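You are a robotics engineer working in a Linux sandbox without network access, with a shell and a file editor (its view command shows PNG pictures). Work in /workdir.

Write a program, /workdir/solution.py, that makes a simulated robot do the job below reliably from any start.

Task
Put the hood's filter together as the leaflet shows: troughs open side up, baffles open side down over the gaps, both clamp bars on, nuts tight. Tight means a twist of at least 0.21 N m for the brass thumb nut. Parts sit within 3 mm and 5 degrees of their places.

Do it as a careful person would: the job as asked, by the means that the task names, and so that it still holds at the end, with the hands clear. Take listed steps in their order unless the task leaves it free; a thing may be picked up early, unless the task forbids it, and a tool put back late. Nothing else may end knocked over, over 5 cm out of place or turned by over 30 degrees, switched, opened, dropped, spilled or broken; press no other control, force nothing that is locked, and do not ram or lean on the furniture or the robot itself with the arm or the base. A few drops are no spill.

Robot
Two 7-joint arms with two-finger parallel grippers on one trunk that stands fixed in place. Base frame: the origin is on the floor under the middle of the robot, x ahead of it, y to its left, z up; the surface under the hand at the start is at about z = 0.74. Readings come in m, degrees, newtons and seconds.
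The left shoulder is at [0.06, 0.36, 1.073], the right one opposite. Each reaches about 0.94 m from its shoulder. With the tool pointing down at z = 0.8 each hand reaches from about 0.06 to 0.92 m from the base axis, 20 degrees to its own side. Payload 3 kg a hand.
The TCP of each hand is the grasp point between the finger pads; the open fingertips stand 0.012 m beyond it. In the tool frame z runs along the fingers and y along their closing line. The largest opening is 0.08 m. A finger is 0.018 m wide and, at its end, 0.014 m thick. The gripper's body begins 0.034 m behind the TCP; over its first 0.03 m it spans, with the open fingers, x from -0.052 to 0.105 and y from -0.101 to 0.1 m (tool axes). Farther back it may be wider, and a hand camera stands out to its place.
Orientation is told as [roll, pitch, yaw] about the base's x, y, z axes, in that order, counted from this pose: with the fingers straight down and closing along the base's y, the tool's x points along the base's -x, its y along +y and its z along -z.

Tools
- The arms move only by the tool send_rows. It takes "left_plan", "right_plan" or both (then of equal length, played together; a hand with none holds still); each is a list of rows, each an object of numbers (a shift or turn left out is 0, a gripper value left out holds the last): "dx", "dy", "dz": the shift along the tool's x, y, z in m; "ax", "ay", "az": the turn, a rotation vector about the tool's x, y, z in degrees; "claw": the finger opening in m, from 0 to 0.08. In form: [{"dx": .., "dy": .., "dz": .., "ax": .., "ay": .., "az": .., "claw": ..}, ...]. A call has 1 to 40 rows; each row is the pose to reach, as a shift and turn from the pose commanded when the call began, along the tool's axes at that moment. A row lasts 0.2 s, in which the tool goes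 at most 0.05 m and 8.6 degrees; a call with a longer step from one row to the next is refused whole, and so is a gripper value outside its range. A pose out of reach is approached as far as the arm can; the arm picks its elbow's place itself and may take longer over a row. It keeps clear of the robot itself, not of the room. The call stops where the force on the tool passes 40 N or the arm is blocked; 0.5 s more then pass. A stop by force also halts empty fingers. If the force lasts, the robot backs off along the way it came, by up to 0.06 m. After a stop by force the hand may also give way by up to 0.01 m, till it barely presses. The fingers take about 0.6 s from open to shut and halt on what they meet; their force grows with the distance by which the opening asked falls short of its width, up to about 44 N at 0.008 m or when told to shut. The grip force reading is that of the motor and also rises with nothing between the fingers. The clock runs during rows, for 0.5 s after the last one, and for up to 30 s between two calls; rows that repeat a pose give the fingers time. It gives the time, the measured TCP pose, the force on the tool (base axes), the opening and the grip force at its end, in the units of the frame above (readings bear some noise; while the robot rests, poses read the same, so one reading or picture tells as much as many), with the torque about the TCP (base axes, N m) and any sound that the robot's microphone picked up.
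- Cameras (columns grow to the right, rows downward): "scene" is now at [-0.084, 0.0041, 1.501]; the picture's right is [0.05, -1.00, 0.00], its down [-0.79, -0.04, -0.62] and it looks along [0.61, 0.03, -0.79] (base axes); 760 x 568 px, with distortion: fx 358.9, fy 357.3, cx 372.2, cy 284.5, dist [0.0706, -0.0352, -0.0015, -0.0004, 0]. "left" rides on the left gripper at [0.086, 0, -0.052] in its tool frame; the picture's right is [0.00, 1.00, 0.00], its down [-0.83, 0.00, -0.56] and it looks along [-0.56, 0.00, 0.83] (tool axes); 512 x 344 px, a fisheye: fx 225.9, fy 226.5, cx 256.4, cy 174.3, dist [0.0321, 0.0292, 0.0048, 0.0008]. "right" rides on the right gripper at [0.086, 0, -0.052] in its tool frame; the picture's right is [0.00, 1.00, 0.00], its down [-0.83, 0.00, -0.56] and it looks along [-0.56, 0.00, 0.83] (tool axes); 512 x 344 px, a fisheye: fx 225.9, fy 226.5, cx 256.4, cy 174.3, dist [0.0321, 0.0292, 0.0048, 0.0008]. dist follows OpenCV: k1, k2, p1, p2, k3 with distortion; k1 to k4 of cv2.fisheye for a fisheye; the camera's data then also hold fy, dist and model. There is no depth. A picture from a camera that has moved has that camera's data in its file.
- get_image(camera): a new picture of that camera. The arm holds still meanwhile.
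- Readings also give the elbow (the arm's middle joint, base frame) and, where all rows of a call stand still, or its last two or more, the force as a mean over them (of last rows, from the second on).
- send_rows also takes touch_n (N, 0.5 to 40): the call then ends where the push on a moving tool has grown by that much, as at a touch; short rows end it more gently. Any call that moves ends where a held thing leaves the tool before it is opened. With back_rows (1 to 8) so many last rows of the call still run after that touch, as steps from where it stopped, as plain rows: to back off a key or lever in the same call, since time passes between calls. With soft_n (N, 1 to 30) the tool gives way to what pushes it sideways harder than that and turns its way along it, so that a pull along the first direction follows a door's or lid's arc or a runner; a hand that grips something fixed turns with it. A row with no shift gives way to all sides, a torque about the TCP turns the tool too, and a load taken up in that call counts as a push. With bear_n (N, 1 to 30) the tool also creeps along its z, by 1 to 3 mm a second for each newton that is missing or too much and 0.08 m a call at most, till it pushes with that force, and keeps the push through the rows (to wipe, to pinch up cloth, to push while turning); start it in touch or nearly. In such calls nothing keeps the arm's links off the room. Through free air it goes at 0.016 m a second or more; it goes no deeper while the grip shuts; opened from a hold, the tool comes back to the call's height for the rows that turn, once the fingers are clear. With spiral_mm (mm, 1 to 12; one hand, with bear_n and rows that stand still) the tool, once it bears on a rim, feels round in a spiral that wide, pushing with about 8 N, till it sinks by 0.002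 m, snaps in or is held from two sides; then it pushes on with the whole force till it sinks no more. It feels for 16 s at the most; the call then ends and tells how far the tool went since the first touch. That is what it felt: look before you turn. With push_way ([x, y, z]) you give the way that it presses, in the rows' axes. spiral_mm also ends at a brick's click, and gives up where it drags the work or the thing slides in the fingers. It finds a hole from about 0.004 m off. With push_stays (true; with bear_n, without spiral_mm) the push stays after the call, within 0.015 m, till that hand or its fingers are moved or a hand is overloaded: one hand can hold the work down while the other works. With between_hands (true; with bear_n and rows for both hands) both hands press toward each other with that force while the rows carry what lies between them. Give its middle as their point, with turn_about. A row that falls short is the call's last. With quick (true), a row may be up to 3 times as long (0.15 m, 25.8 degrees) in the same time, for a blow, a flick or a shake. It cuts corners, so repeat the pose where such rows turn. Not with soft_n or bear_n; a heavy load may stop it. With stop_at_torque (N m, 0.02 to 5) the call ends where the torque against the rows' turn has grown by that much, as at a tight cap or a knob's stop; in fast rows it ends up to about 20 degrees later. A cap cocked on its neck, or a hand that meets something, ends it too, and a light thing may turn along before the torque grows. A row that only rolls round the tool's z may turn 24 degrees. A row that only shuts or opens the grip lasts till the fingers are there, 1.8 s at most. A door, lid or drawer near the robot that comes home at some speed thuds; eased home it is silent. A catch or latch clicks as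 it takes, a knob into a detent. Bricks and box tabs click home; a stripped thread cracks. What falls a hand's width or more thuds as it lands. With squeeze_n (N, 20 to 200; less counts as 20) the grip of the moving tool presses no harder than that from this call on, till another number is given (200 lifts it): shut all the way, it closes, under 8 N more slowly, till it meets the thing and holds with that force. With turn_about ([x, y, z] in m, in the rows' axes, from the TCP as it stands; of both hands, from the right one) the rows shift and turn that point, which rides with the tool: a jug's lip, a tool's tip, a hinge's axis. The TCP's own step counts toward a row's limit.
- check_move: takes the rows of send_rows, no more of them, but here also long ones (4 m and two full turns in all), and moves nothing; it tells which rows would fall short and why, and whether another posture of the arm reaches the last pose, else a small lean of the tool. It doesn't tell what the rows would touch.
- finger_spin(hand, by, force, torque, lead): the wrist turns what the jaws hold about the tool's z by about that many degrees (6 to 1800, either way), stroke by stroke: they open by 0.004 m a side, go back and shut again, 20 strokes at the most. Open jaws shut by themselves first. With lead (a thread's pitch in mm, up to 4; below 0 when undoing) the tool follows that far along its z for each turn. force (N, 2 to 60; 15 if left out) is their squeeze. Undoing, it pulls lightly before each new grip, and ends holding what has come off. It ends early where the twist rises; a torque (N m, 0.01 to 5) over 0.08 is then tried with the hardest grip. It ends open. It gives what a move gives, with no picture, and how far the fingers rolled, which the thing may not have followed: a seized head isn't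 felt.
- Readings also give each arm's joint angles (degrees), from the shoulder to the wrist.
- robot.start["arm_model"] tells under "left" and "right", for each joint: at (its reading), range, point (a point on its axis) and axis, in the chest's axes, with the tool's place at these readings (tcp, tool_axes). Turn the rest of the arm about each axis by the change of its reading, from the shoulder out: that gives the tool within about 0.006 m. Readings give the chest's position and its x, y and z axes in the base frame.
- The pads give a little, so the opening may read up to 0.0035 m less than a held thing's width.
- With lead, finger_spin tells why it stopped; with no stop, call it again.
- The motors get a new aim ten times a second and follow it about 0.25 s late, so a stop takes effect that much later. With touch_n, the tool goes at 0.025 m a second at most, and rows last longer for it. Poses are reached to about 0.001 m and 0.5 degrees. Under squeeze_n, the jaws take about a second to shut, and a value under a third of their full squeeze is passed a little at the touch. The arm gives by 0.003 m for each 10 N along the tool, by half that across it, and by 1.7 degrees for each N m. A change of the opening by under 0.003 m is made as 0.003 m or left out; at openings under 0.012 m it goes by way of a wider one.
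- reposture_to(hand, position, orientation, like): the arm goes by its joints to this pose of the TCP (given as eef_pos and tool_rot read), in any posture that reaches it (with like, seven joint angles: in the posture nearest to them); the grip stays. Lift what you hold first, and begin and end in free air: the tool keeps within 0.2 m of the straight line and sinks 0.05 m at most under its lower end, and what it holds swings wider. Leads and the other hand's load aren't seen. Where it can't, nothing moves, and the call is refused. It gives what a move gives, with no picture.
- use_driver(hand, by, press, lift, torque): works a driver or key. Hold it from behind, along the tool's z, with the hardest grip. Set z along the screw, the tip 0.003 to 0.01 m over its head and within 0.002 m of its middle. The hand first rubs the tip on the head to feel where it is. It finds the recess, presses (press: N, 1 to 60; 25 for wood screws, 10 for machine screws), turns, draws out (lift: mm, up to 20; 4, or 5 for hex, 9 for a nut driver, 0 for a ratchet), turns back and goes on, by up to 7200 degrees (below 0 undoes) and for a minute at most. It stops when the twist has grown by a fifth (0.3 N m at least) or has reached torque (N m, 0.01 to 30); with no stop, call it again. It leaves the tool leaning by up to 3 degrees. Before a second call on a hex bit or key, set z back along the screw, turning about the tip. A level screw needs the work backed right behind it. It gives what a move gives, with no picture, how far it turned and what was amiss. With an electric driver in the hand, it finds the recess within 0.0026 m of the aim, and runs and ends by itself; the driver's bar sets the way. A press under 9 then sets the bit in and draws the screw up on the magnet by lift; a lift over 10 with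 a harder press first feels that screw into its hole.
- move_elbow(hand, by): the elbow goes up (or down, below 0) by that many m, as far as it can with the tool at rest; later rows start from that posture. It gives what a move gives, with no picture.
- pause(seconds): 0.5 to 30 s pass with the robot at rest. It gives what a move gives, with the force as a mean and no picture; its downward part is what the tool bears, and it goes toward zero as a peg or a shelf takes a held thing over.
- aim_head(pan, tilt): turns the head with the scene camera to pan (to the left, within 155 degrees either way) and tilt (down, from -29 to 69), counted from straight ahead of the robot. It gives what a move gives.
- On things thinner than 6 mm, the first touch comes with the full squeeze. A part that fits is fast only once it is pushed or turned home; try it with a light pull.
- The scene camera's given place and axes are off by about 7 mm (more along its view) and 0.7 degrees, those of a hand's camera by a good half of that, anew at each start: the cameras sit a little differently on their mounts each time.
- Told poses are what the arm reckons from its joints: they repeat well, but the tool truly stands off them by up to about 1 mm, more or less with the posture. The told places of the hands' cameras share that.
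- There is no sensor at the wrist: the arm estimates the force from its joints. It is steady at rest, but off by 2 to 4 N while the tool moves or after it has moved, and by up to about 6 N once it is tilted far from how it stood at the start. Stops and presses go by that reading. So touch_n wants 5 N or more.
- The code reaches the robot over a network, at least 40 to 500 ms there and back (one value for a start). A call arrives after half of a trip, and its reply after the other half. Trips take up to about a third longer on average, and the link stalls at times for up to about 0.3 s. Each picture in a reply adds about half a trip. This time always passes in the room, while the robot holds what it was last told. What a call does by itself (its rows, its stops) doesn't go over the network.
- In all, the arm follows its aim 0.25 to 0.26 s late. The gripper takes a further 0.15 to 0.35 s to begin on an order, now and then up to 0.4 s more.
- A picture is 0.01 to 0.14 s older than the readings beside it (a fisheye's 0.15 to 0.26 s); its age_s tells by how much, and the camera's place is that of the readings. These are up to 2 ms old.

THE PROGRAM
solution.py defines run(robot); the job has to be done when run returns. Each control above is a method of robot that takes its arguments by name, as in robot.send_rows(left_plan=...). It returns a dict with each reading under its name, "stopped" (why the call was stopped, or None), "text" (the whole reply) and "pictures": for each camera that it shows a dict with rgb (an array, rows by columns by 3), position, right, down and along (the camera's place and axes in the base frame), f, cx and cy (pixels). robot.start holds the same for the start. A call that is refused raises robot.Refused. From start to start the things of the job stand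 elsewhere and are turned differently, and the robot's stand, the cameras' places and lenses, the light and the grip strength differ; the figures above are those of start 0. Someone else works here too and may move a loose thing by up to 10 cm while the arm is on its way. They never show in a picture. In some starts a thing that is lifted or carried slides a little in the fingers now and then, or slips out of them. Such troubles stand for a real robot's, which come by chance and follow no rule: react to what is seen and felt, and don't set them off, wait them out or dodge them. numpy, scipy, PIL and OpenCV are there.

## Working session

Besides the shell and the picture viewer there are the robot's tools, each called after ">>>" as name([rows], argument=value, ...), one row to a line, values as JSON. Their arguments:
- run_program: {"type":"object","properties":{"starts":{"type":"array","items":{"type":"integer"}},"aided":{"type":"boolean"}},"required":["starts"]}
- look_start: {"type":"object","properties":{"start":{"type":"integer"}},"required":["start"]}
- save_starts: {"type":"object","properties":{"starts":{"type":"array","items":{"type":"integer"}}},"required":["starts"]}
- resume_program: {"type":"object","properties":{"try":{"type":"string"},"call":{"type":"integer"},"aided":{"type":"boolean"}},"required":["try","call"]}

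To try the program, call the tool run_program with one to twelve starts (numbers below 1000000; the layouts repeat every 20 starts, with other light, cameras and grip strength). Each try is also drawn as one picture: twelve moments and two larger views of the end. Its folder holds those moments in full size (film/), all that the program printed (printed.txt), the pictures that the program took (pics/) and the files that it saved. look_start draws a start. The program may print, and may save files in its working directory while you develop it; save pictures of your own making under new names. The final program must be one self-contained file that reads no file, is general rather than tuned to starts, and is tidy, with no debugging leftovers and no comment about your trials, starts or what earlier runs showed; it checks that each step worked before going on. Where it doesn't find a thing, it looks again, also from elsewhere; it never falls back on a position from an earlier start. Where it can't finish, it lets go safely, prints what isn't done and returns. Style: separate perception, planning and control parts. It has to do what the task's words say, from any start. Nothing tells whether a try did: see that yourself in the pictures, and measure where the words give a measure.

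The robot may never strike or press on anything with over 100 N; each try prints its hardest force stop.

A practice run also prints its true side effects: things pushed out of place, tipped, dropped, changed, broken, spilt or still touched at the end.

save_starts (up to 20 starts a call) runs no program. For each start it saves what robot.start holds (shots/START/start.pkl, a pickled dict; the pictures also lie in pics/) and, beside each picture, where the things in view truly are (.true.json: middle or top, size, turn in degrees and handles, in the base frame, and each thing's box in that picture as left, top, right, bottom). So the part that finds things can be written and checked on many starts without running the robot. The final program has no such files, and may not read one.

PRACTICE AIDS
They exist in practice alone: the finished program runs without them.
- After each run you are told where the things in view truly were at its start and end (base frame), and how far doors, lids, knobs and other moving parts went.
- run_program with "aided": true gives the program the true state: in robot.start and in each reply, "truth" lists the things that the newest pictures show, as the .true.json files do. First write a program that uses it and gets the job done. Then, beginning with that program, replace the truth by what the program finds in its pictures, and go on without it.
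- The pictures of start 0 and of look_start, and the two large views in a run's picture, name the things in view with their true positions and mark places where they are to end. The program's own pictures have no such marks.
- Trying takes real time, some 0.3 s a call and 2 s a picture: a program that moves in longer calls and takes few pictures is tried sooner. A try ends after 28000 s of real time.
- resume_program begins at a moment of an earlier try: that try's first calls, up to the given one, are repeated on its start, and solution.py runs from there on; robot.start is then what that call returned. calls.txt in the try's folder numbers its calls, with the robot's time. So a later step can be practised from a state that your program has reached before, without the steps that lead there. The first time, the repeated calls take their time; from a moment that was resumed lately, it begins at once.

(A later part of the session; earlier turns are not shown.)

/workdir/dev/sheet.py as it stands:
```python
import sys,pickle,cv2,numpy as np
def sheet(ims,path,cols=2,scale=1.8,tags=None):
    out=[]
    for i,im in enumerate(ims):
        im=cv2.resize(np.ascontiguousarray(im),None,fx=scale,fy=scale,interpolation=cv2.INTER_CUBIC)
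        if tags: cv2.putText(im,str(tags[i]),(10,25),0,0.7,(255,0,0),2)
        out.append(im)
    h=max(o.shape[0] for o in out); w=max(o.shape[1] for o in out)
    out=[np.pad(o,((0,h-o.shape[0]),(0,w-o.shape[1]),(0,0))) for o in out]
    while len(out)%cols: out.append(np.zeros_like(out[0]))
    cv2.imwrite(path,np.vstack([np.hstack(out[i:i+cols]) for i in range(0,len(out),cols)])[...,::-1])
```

View /workdir/tmp/e0.png

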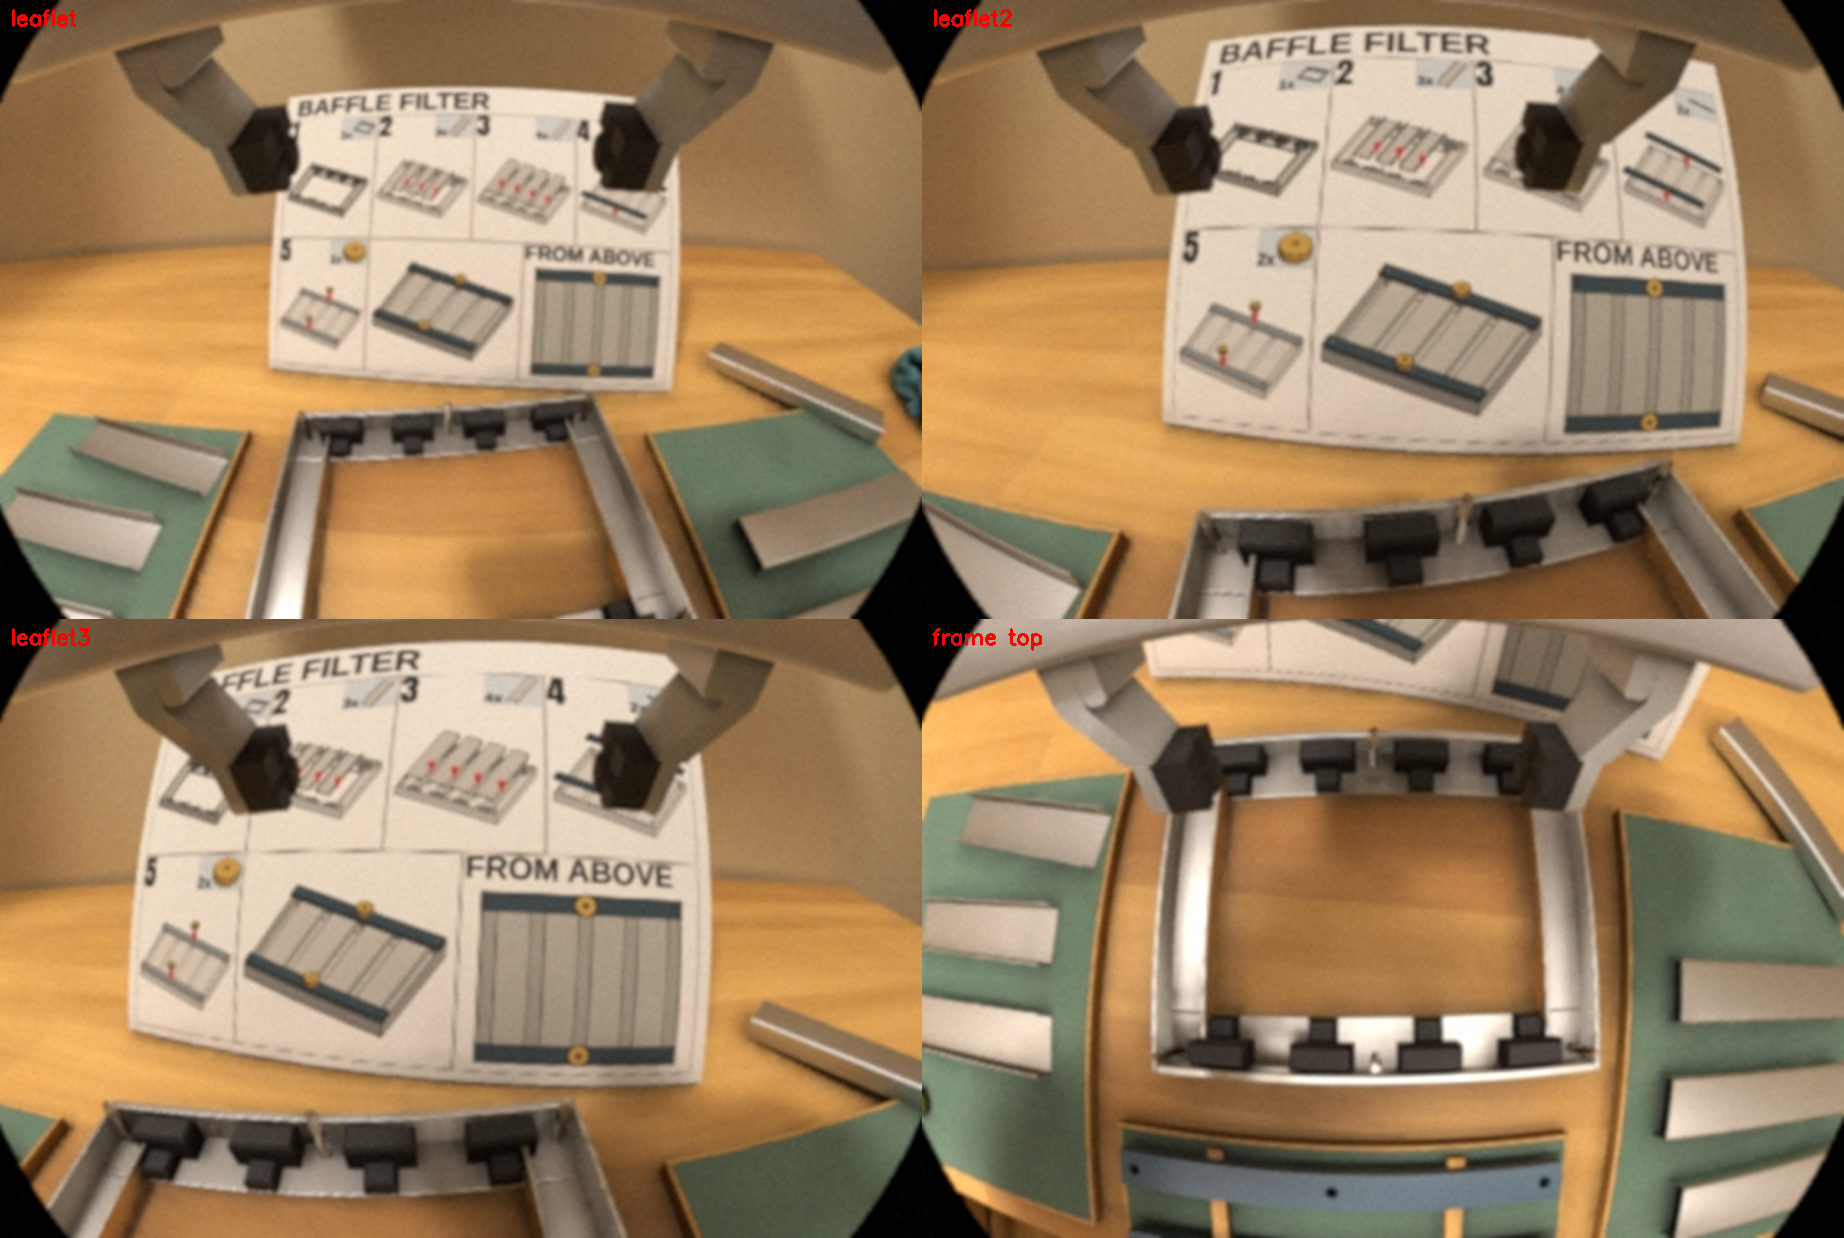

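View /workdir/tmp/e1.png

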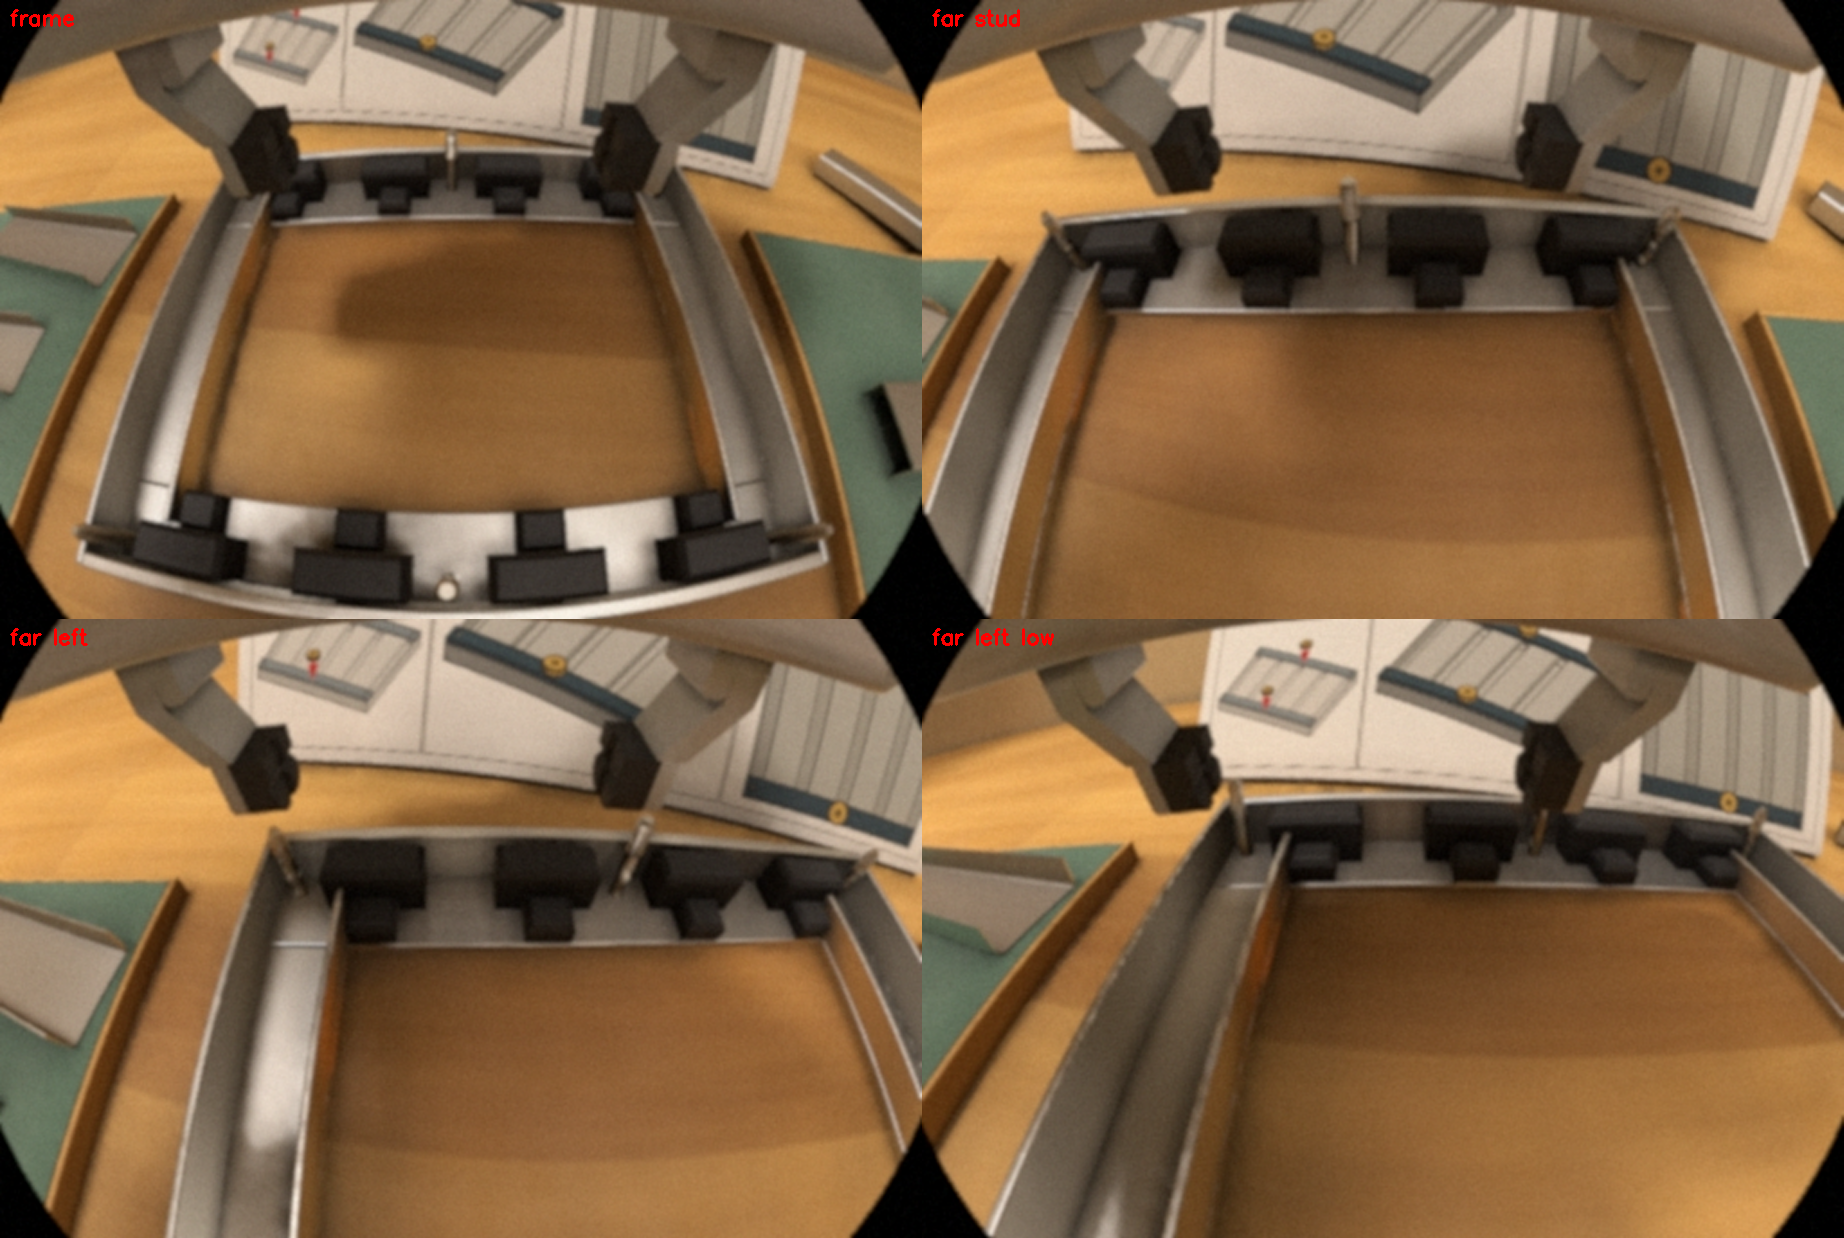

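View /workdir/tmp/e2.png

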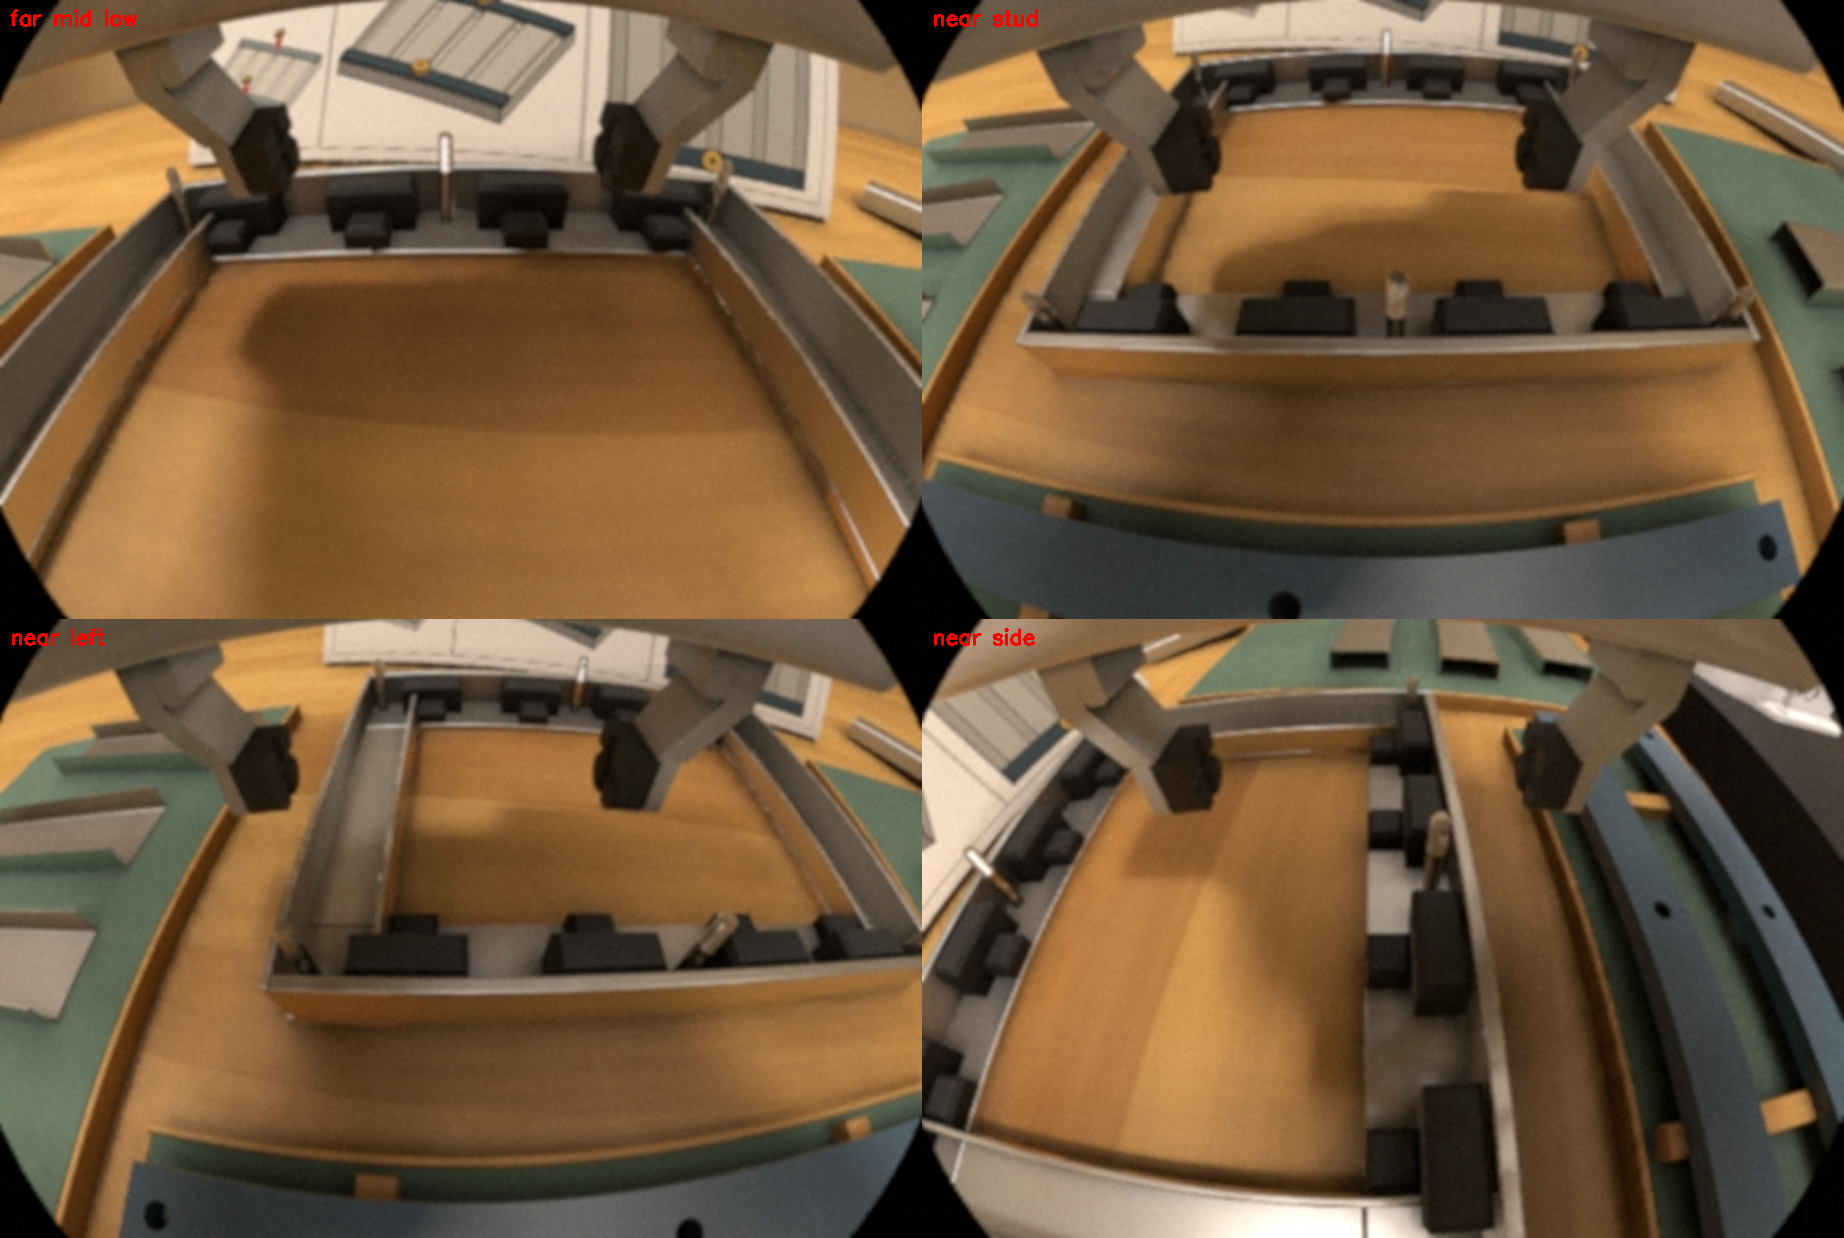

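View /workdir/tmp/e3.png

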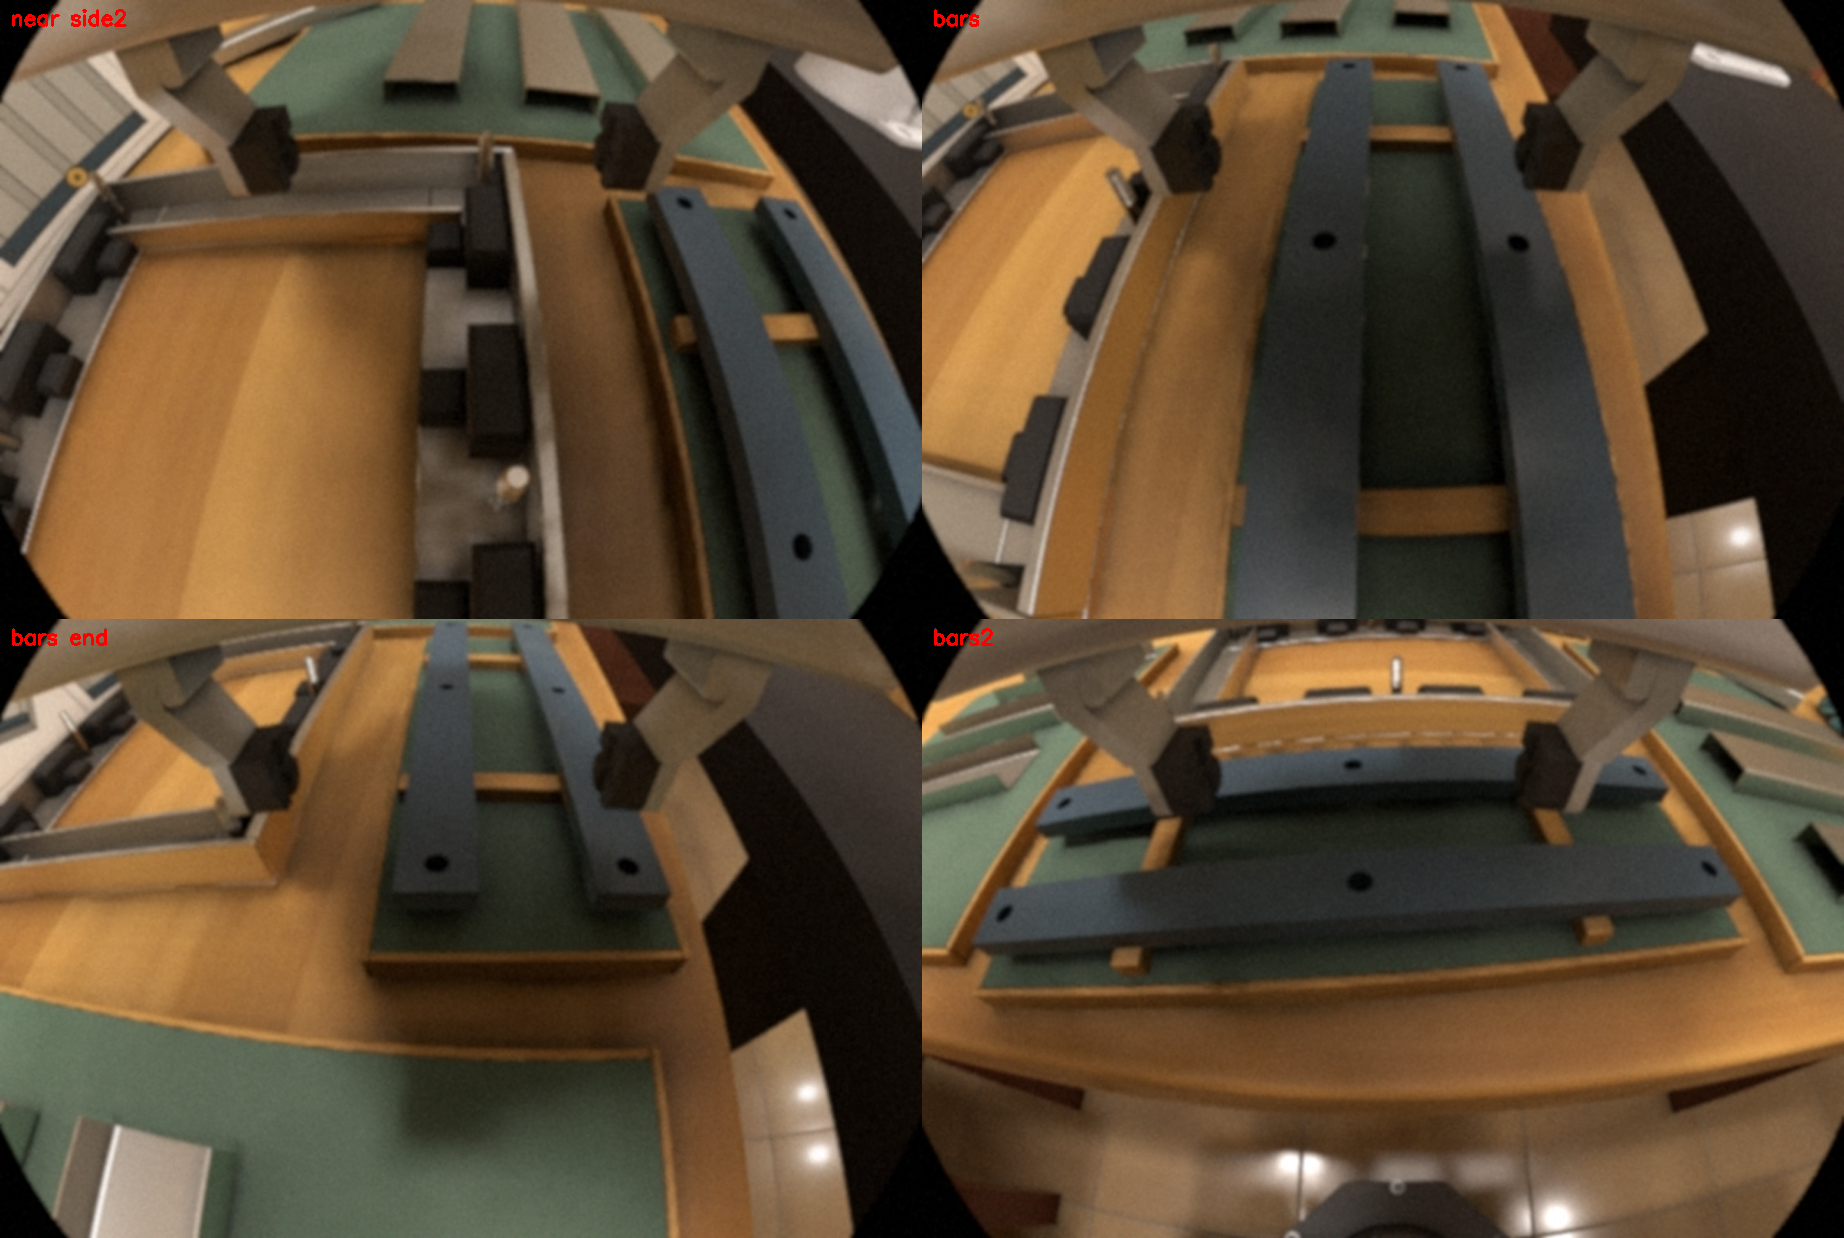

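View /workdir/tmp/e4.png

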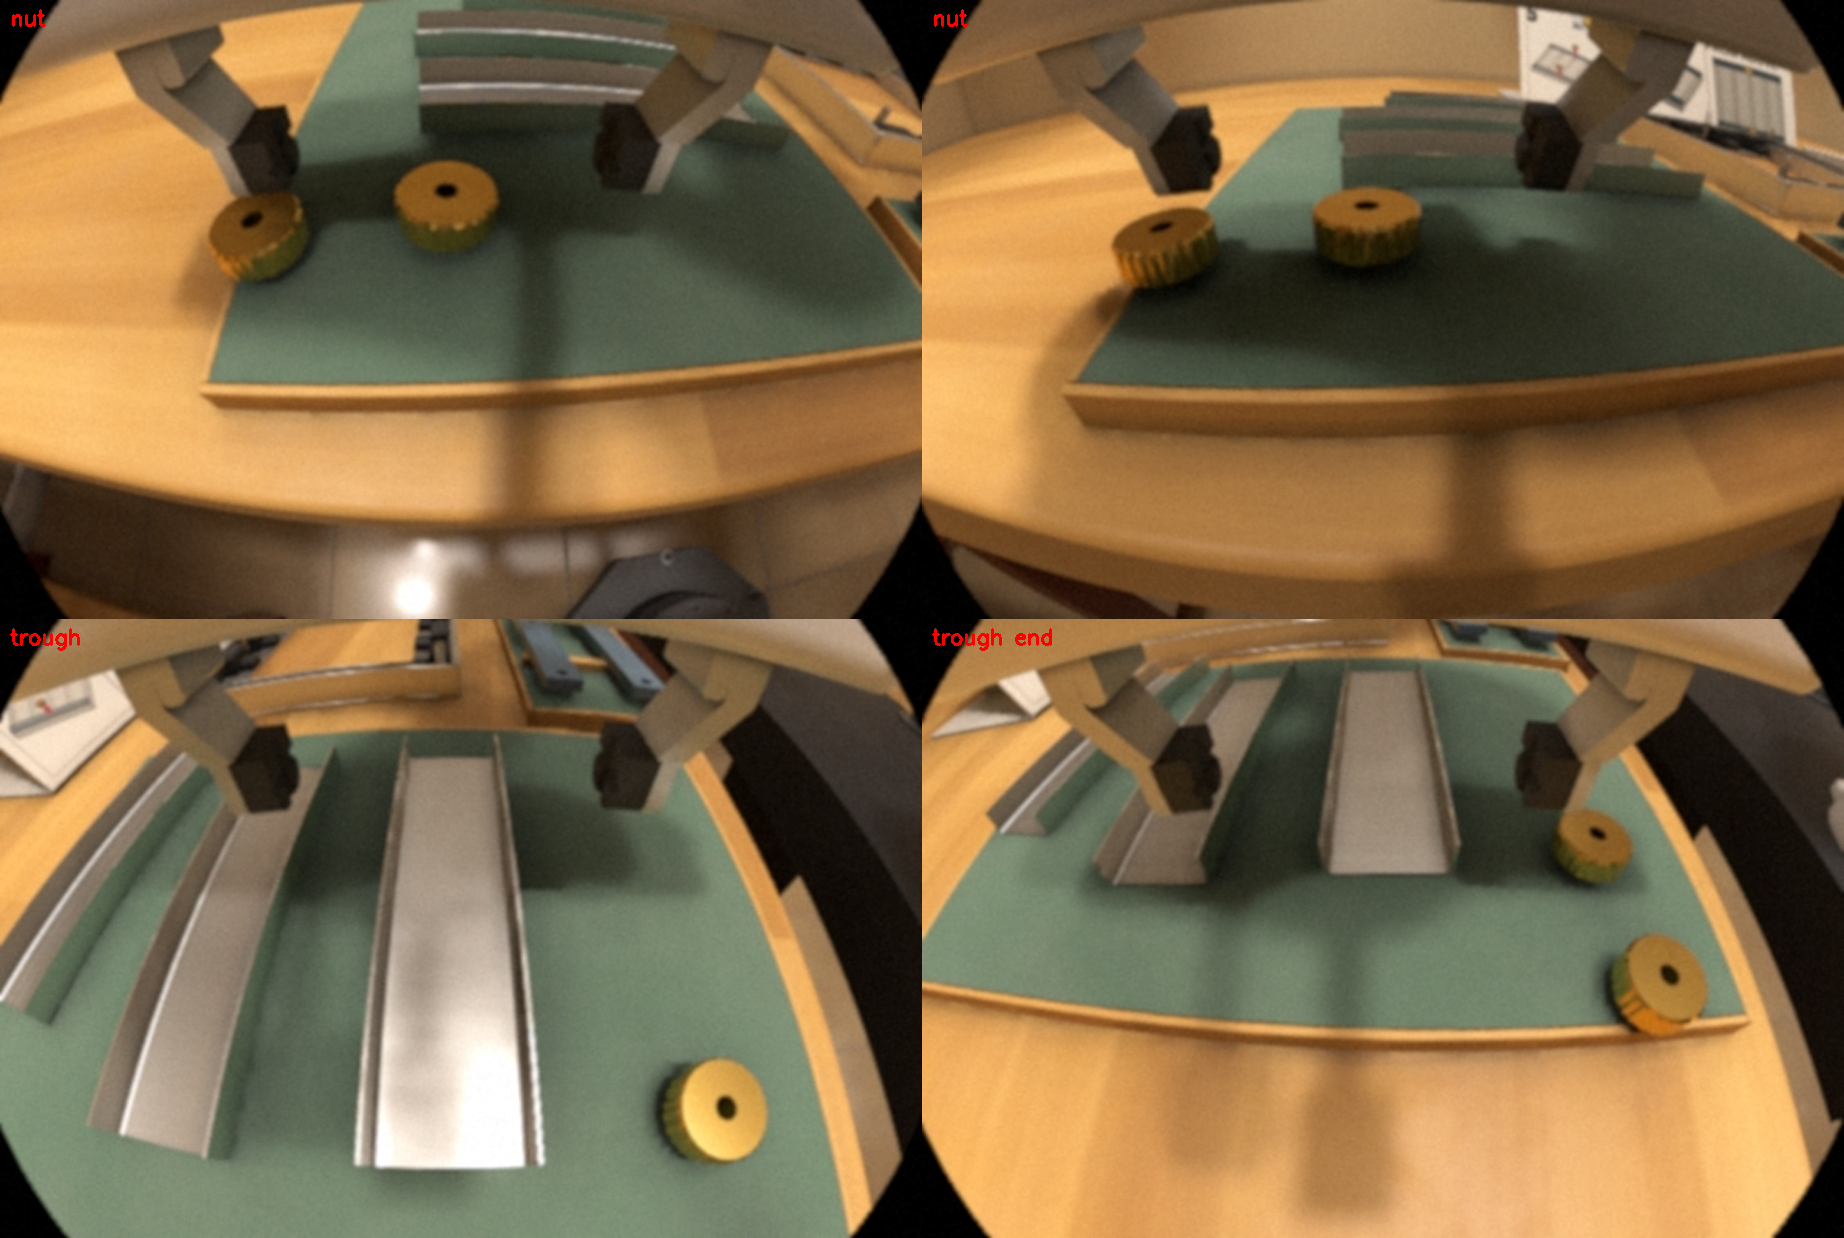

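View /workdir/runs/002_start0/film.png

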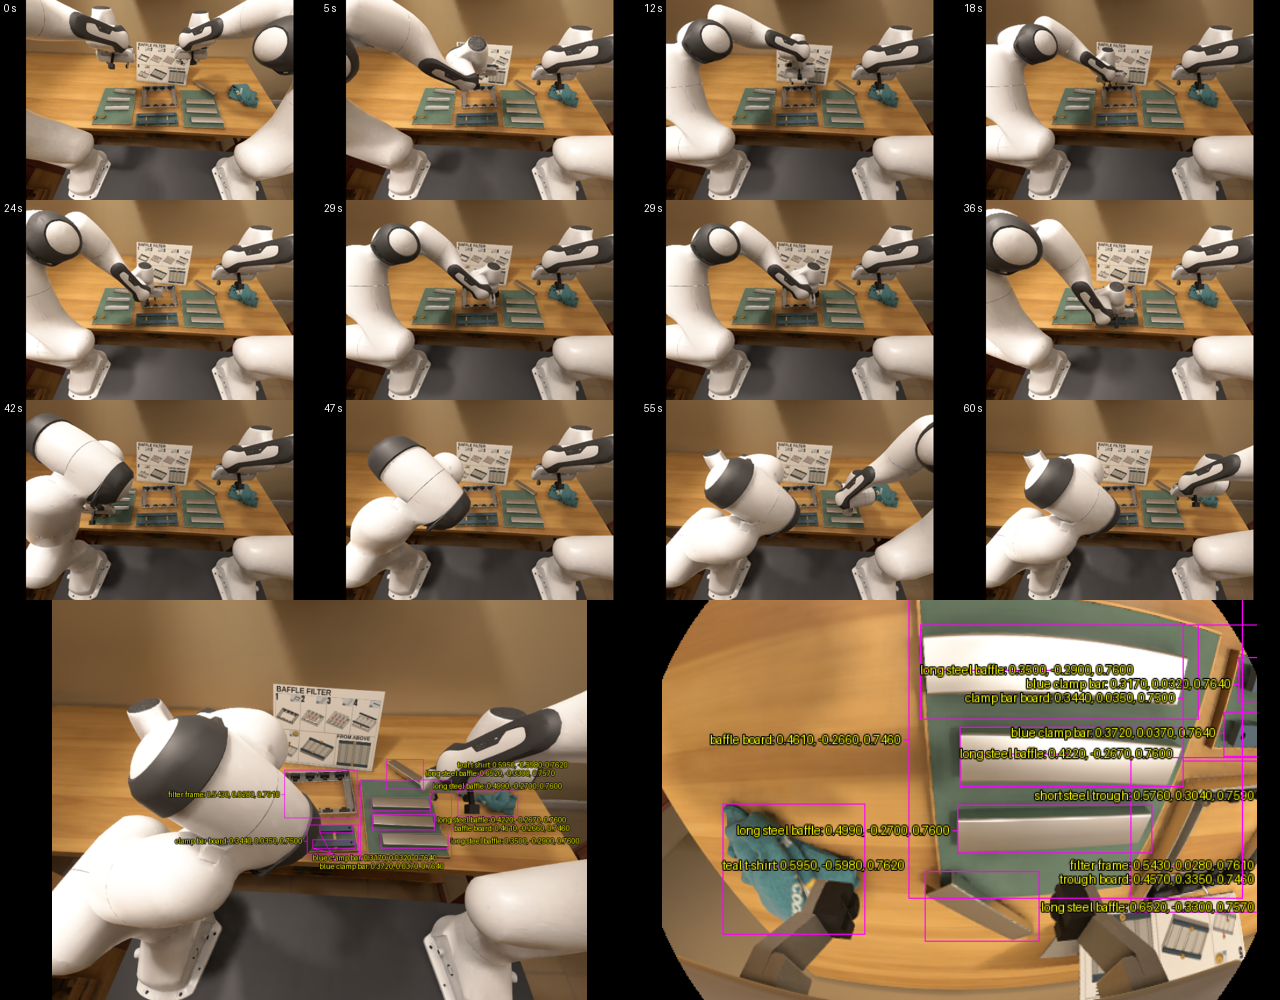

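```bash
cd /workdir; cat > dev/geo.py <<'EOF'
import numpy as np, cv2, pickle, math
from scipy.spatial.transform import Rotation as Rot
def camR(p): return np.array([p['right'],p['down'],p['along']],float).T
def proj(p,X,R=None,t=None):
    R=camR(p) if R is None else R; t=p['position'] if t is None else t
    c=(X-t)@R; d=p['dist']
    if p['model']=='fisheye':
        r=np.hypot(c[...,0],c[...,1])+1e-12; th=np.arctan2(r,c[...,2]); t2=th*th
        k=th*(1+t2*(d[0]+t2*(d[1]+t2*(d[2]+t2*d[3]))))/r
        x,y=c[...,0]*k,c[...,1]*k
    else:
        a,b=c[...,0]/c[...,2],c[...,1]/c[...,2]; r2=a*a+b*b; k=1+r2*(d[0]+r2*(d[1]+r2*d[4]))
        x=a*k+2*d[2]*a*b+d[3]*(r2+2*a*a); y=b*k+d[2]*(r2+2*b*b)+2*d[3]*a*b
    return np.stack([p['f']*x+p['cx'],p['fy']*y+p['cy']],-1)
def Rz(d): return Rot.from_euler('z',d,degrees=True).as_matrix()
def ortho(p,c,yaw,xr,yr,res=0.00025,R=None,t=None,grid=True):
    xs=np.arange(xr[1],xr[0],-res); ys=np.arange(yr[1],yr[0],-res)
    Y,X=np.meshgrid(ys,xs); P=np.stack([X,Y,0*X],-1)@Rz(yaw).T+c
    uv=proj(p,P,R,t).astype(np.float32)
    im=cv2.remap(p['rgb'],uv[...,0],uv[...,1],cv2.INTER_CUBIC)
    im=(255*(im/255.)**0.6).astype(np.uint8)
    if grid:
        for x in np.arange(math.ceil(xr[0]*100),xr[1]*100):
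            r=int(round((xr[1]-x/100)/res)); cv2.line(im,(0,r),(12,r),(255,0,0)); cv2.putText(im,str(int(x*10)),(14,r+4),0,0.35,(255,0,0))
            for y in np.arange(math.ceil(yr[0]*100),yr[1]*100):
                cv2.circle(im,(int(round((yr[1]-y/100)/res)),r),1,(0,255,255),-1)
        for y in np.arange(math.ceil(yr[0]*100),yr[1]*100):
            r=int(round((yr[1]-y/100)/res)); cv2.putText(im,str(int(y*10)),(r-8,12),0,0.35,(255,0,0))
    return im
EOF
python3 -c "
import sys; sys.path.insert(0,'dev')
from sheet import *; from geo import *
sh=pickle.load(open('runs/002_start0/shots.pkl','rb'))
P={}
for t,s,r in sh: P[t]=r['pictures'][s]
c=np.array([0.543,0.028,0.74])
ims=[ortho(P['frame'],c+[0,0,0.024],5,(-0.12,-0.05),(-0.14,0.14),0.0002), ortho(P['near side2'],c+[0,0,0.024],5,(-0.12,-0.05),(-0.14,0.14),0.0002),ortho(P['near side2'],c+[0,0,0.028],5,(-0.21,-0.15),(-0.14,0.14),0.0002)]
sheet(ims,'tmp/a.png',cols=1,scale=1)
"
```

```text
(no output)
```

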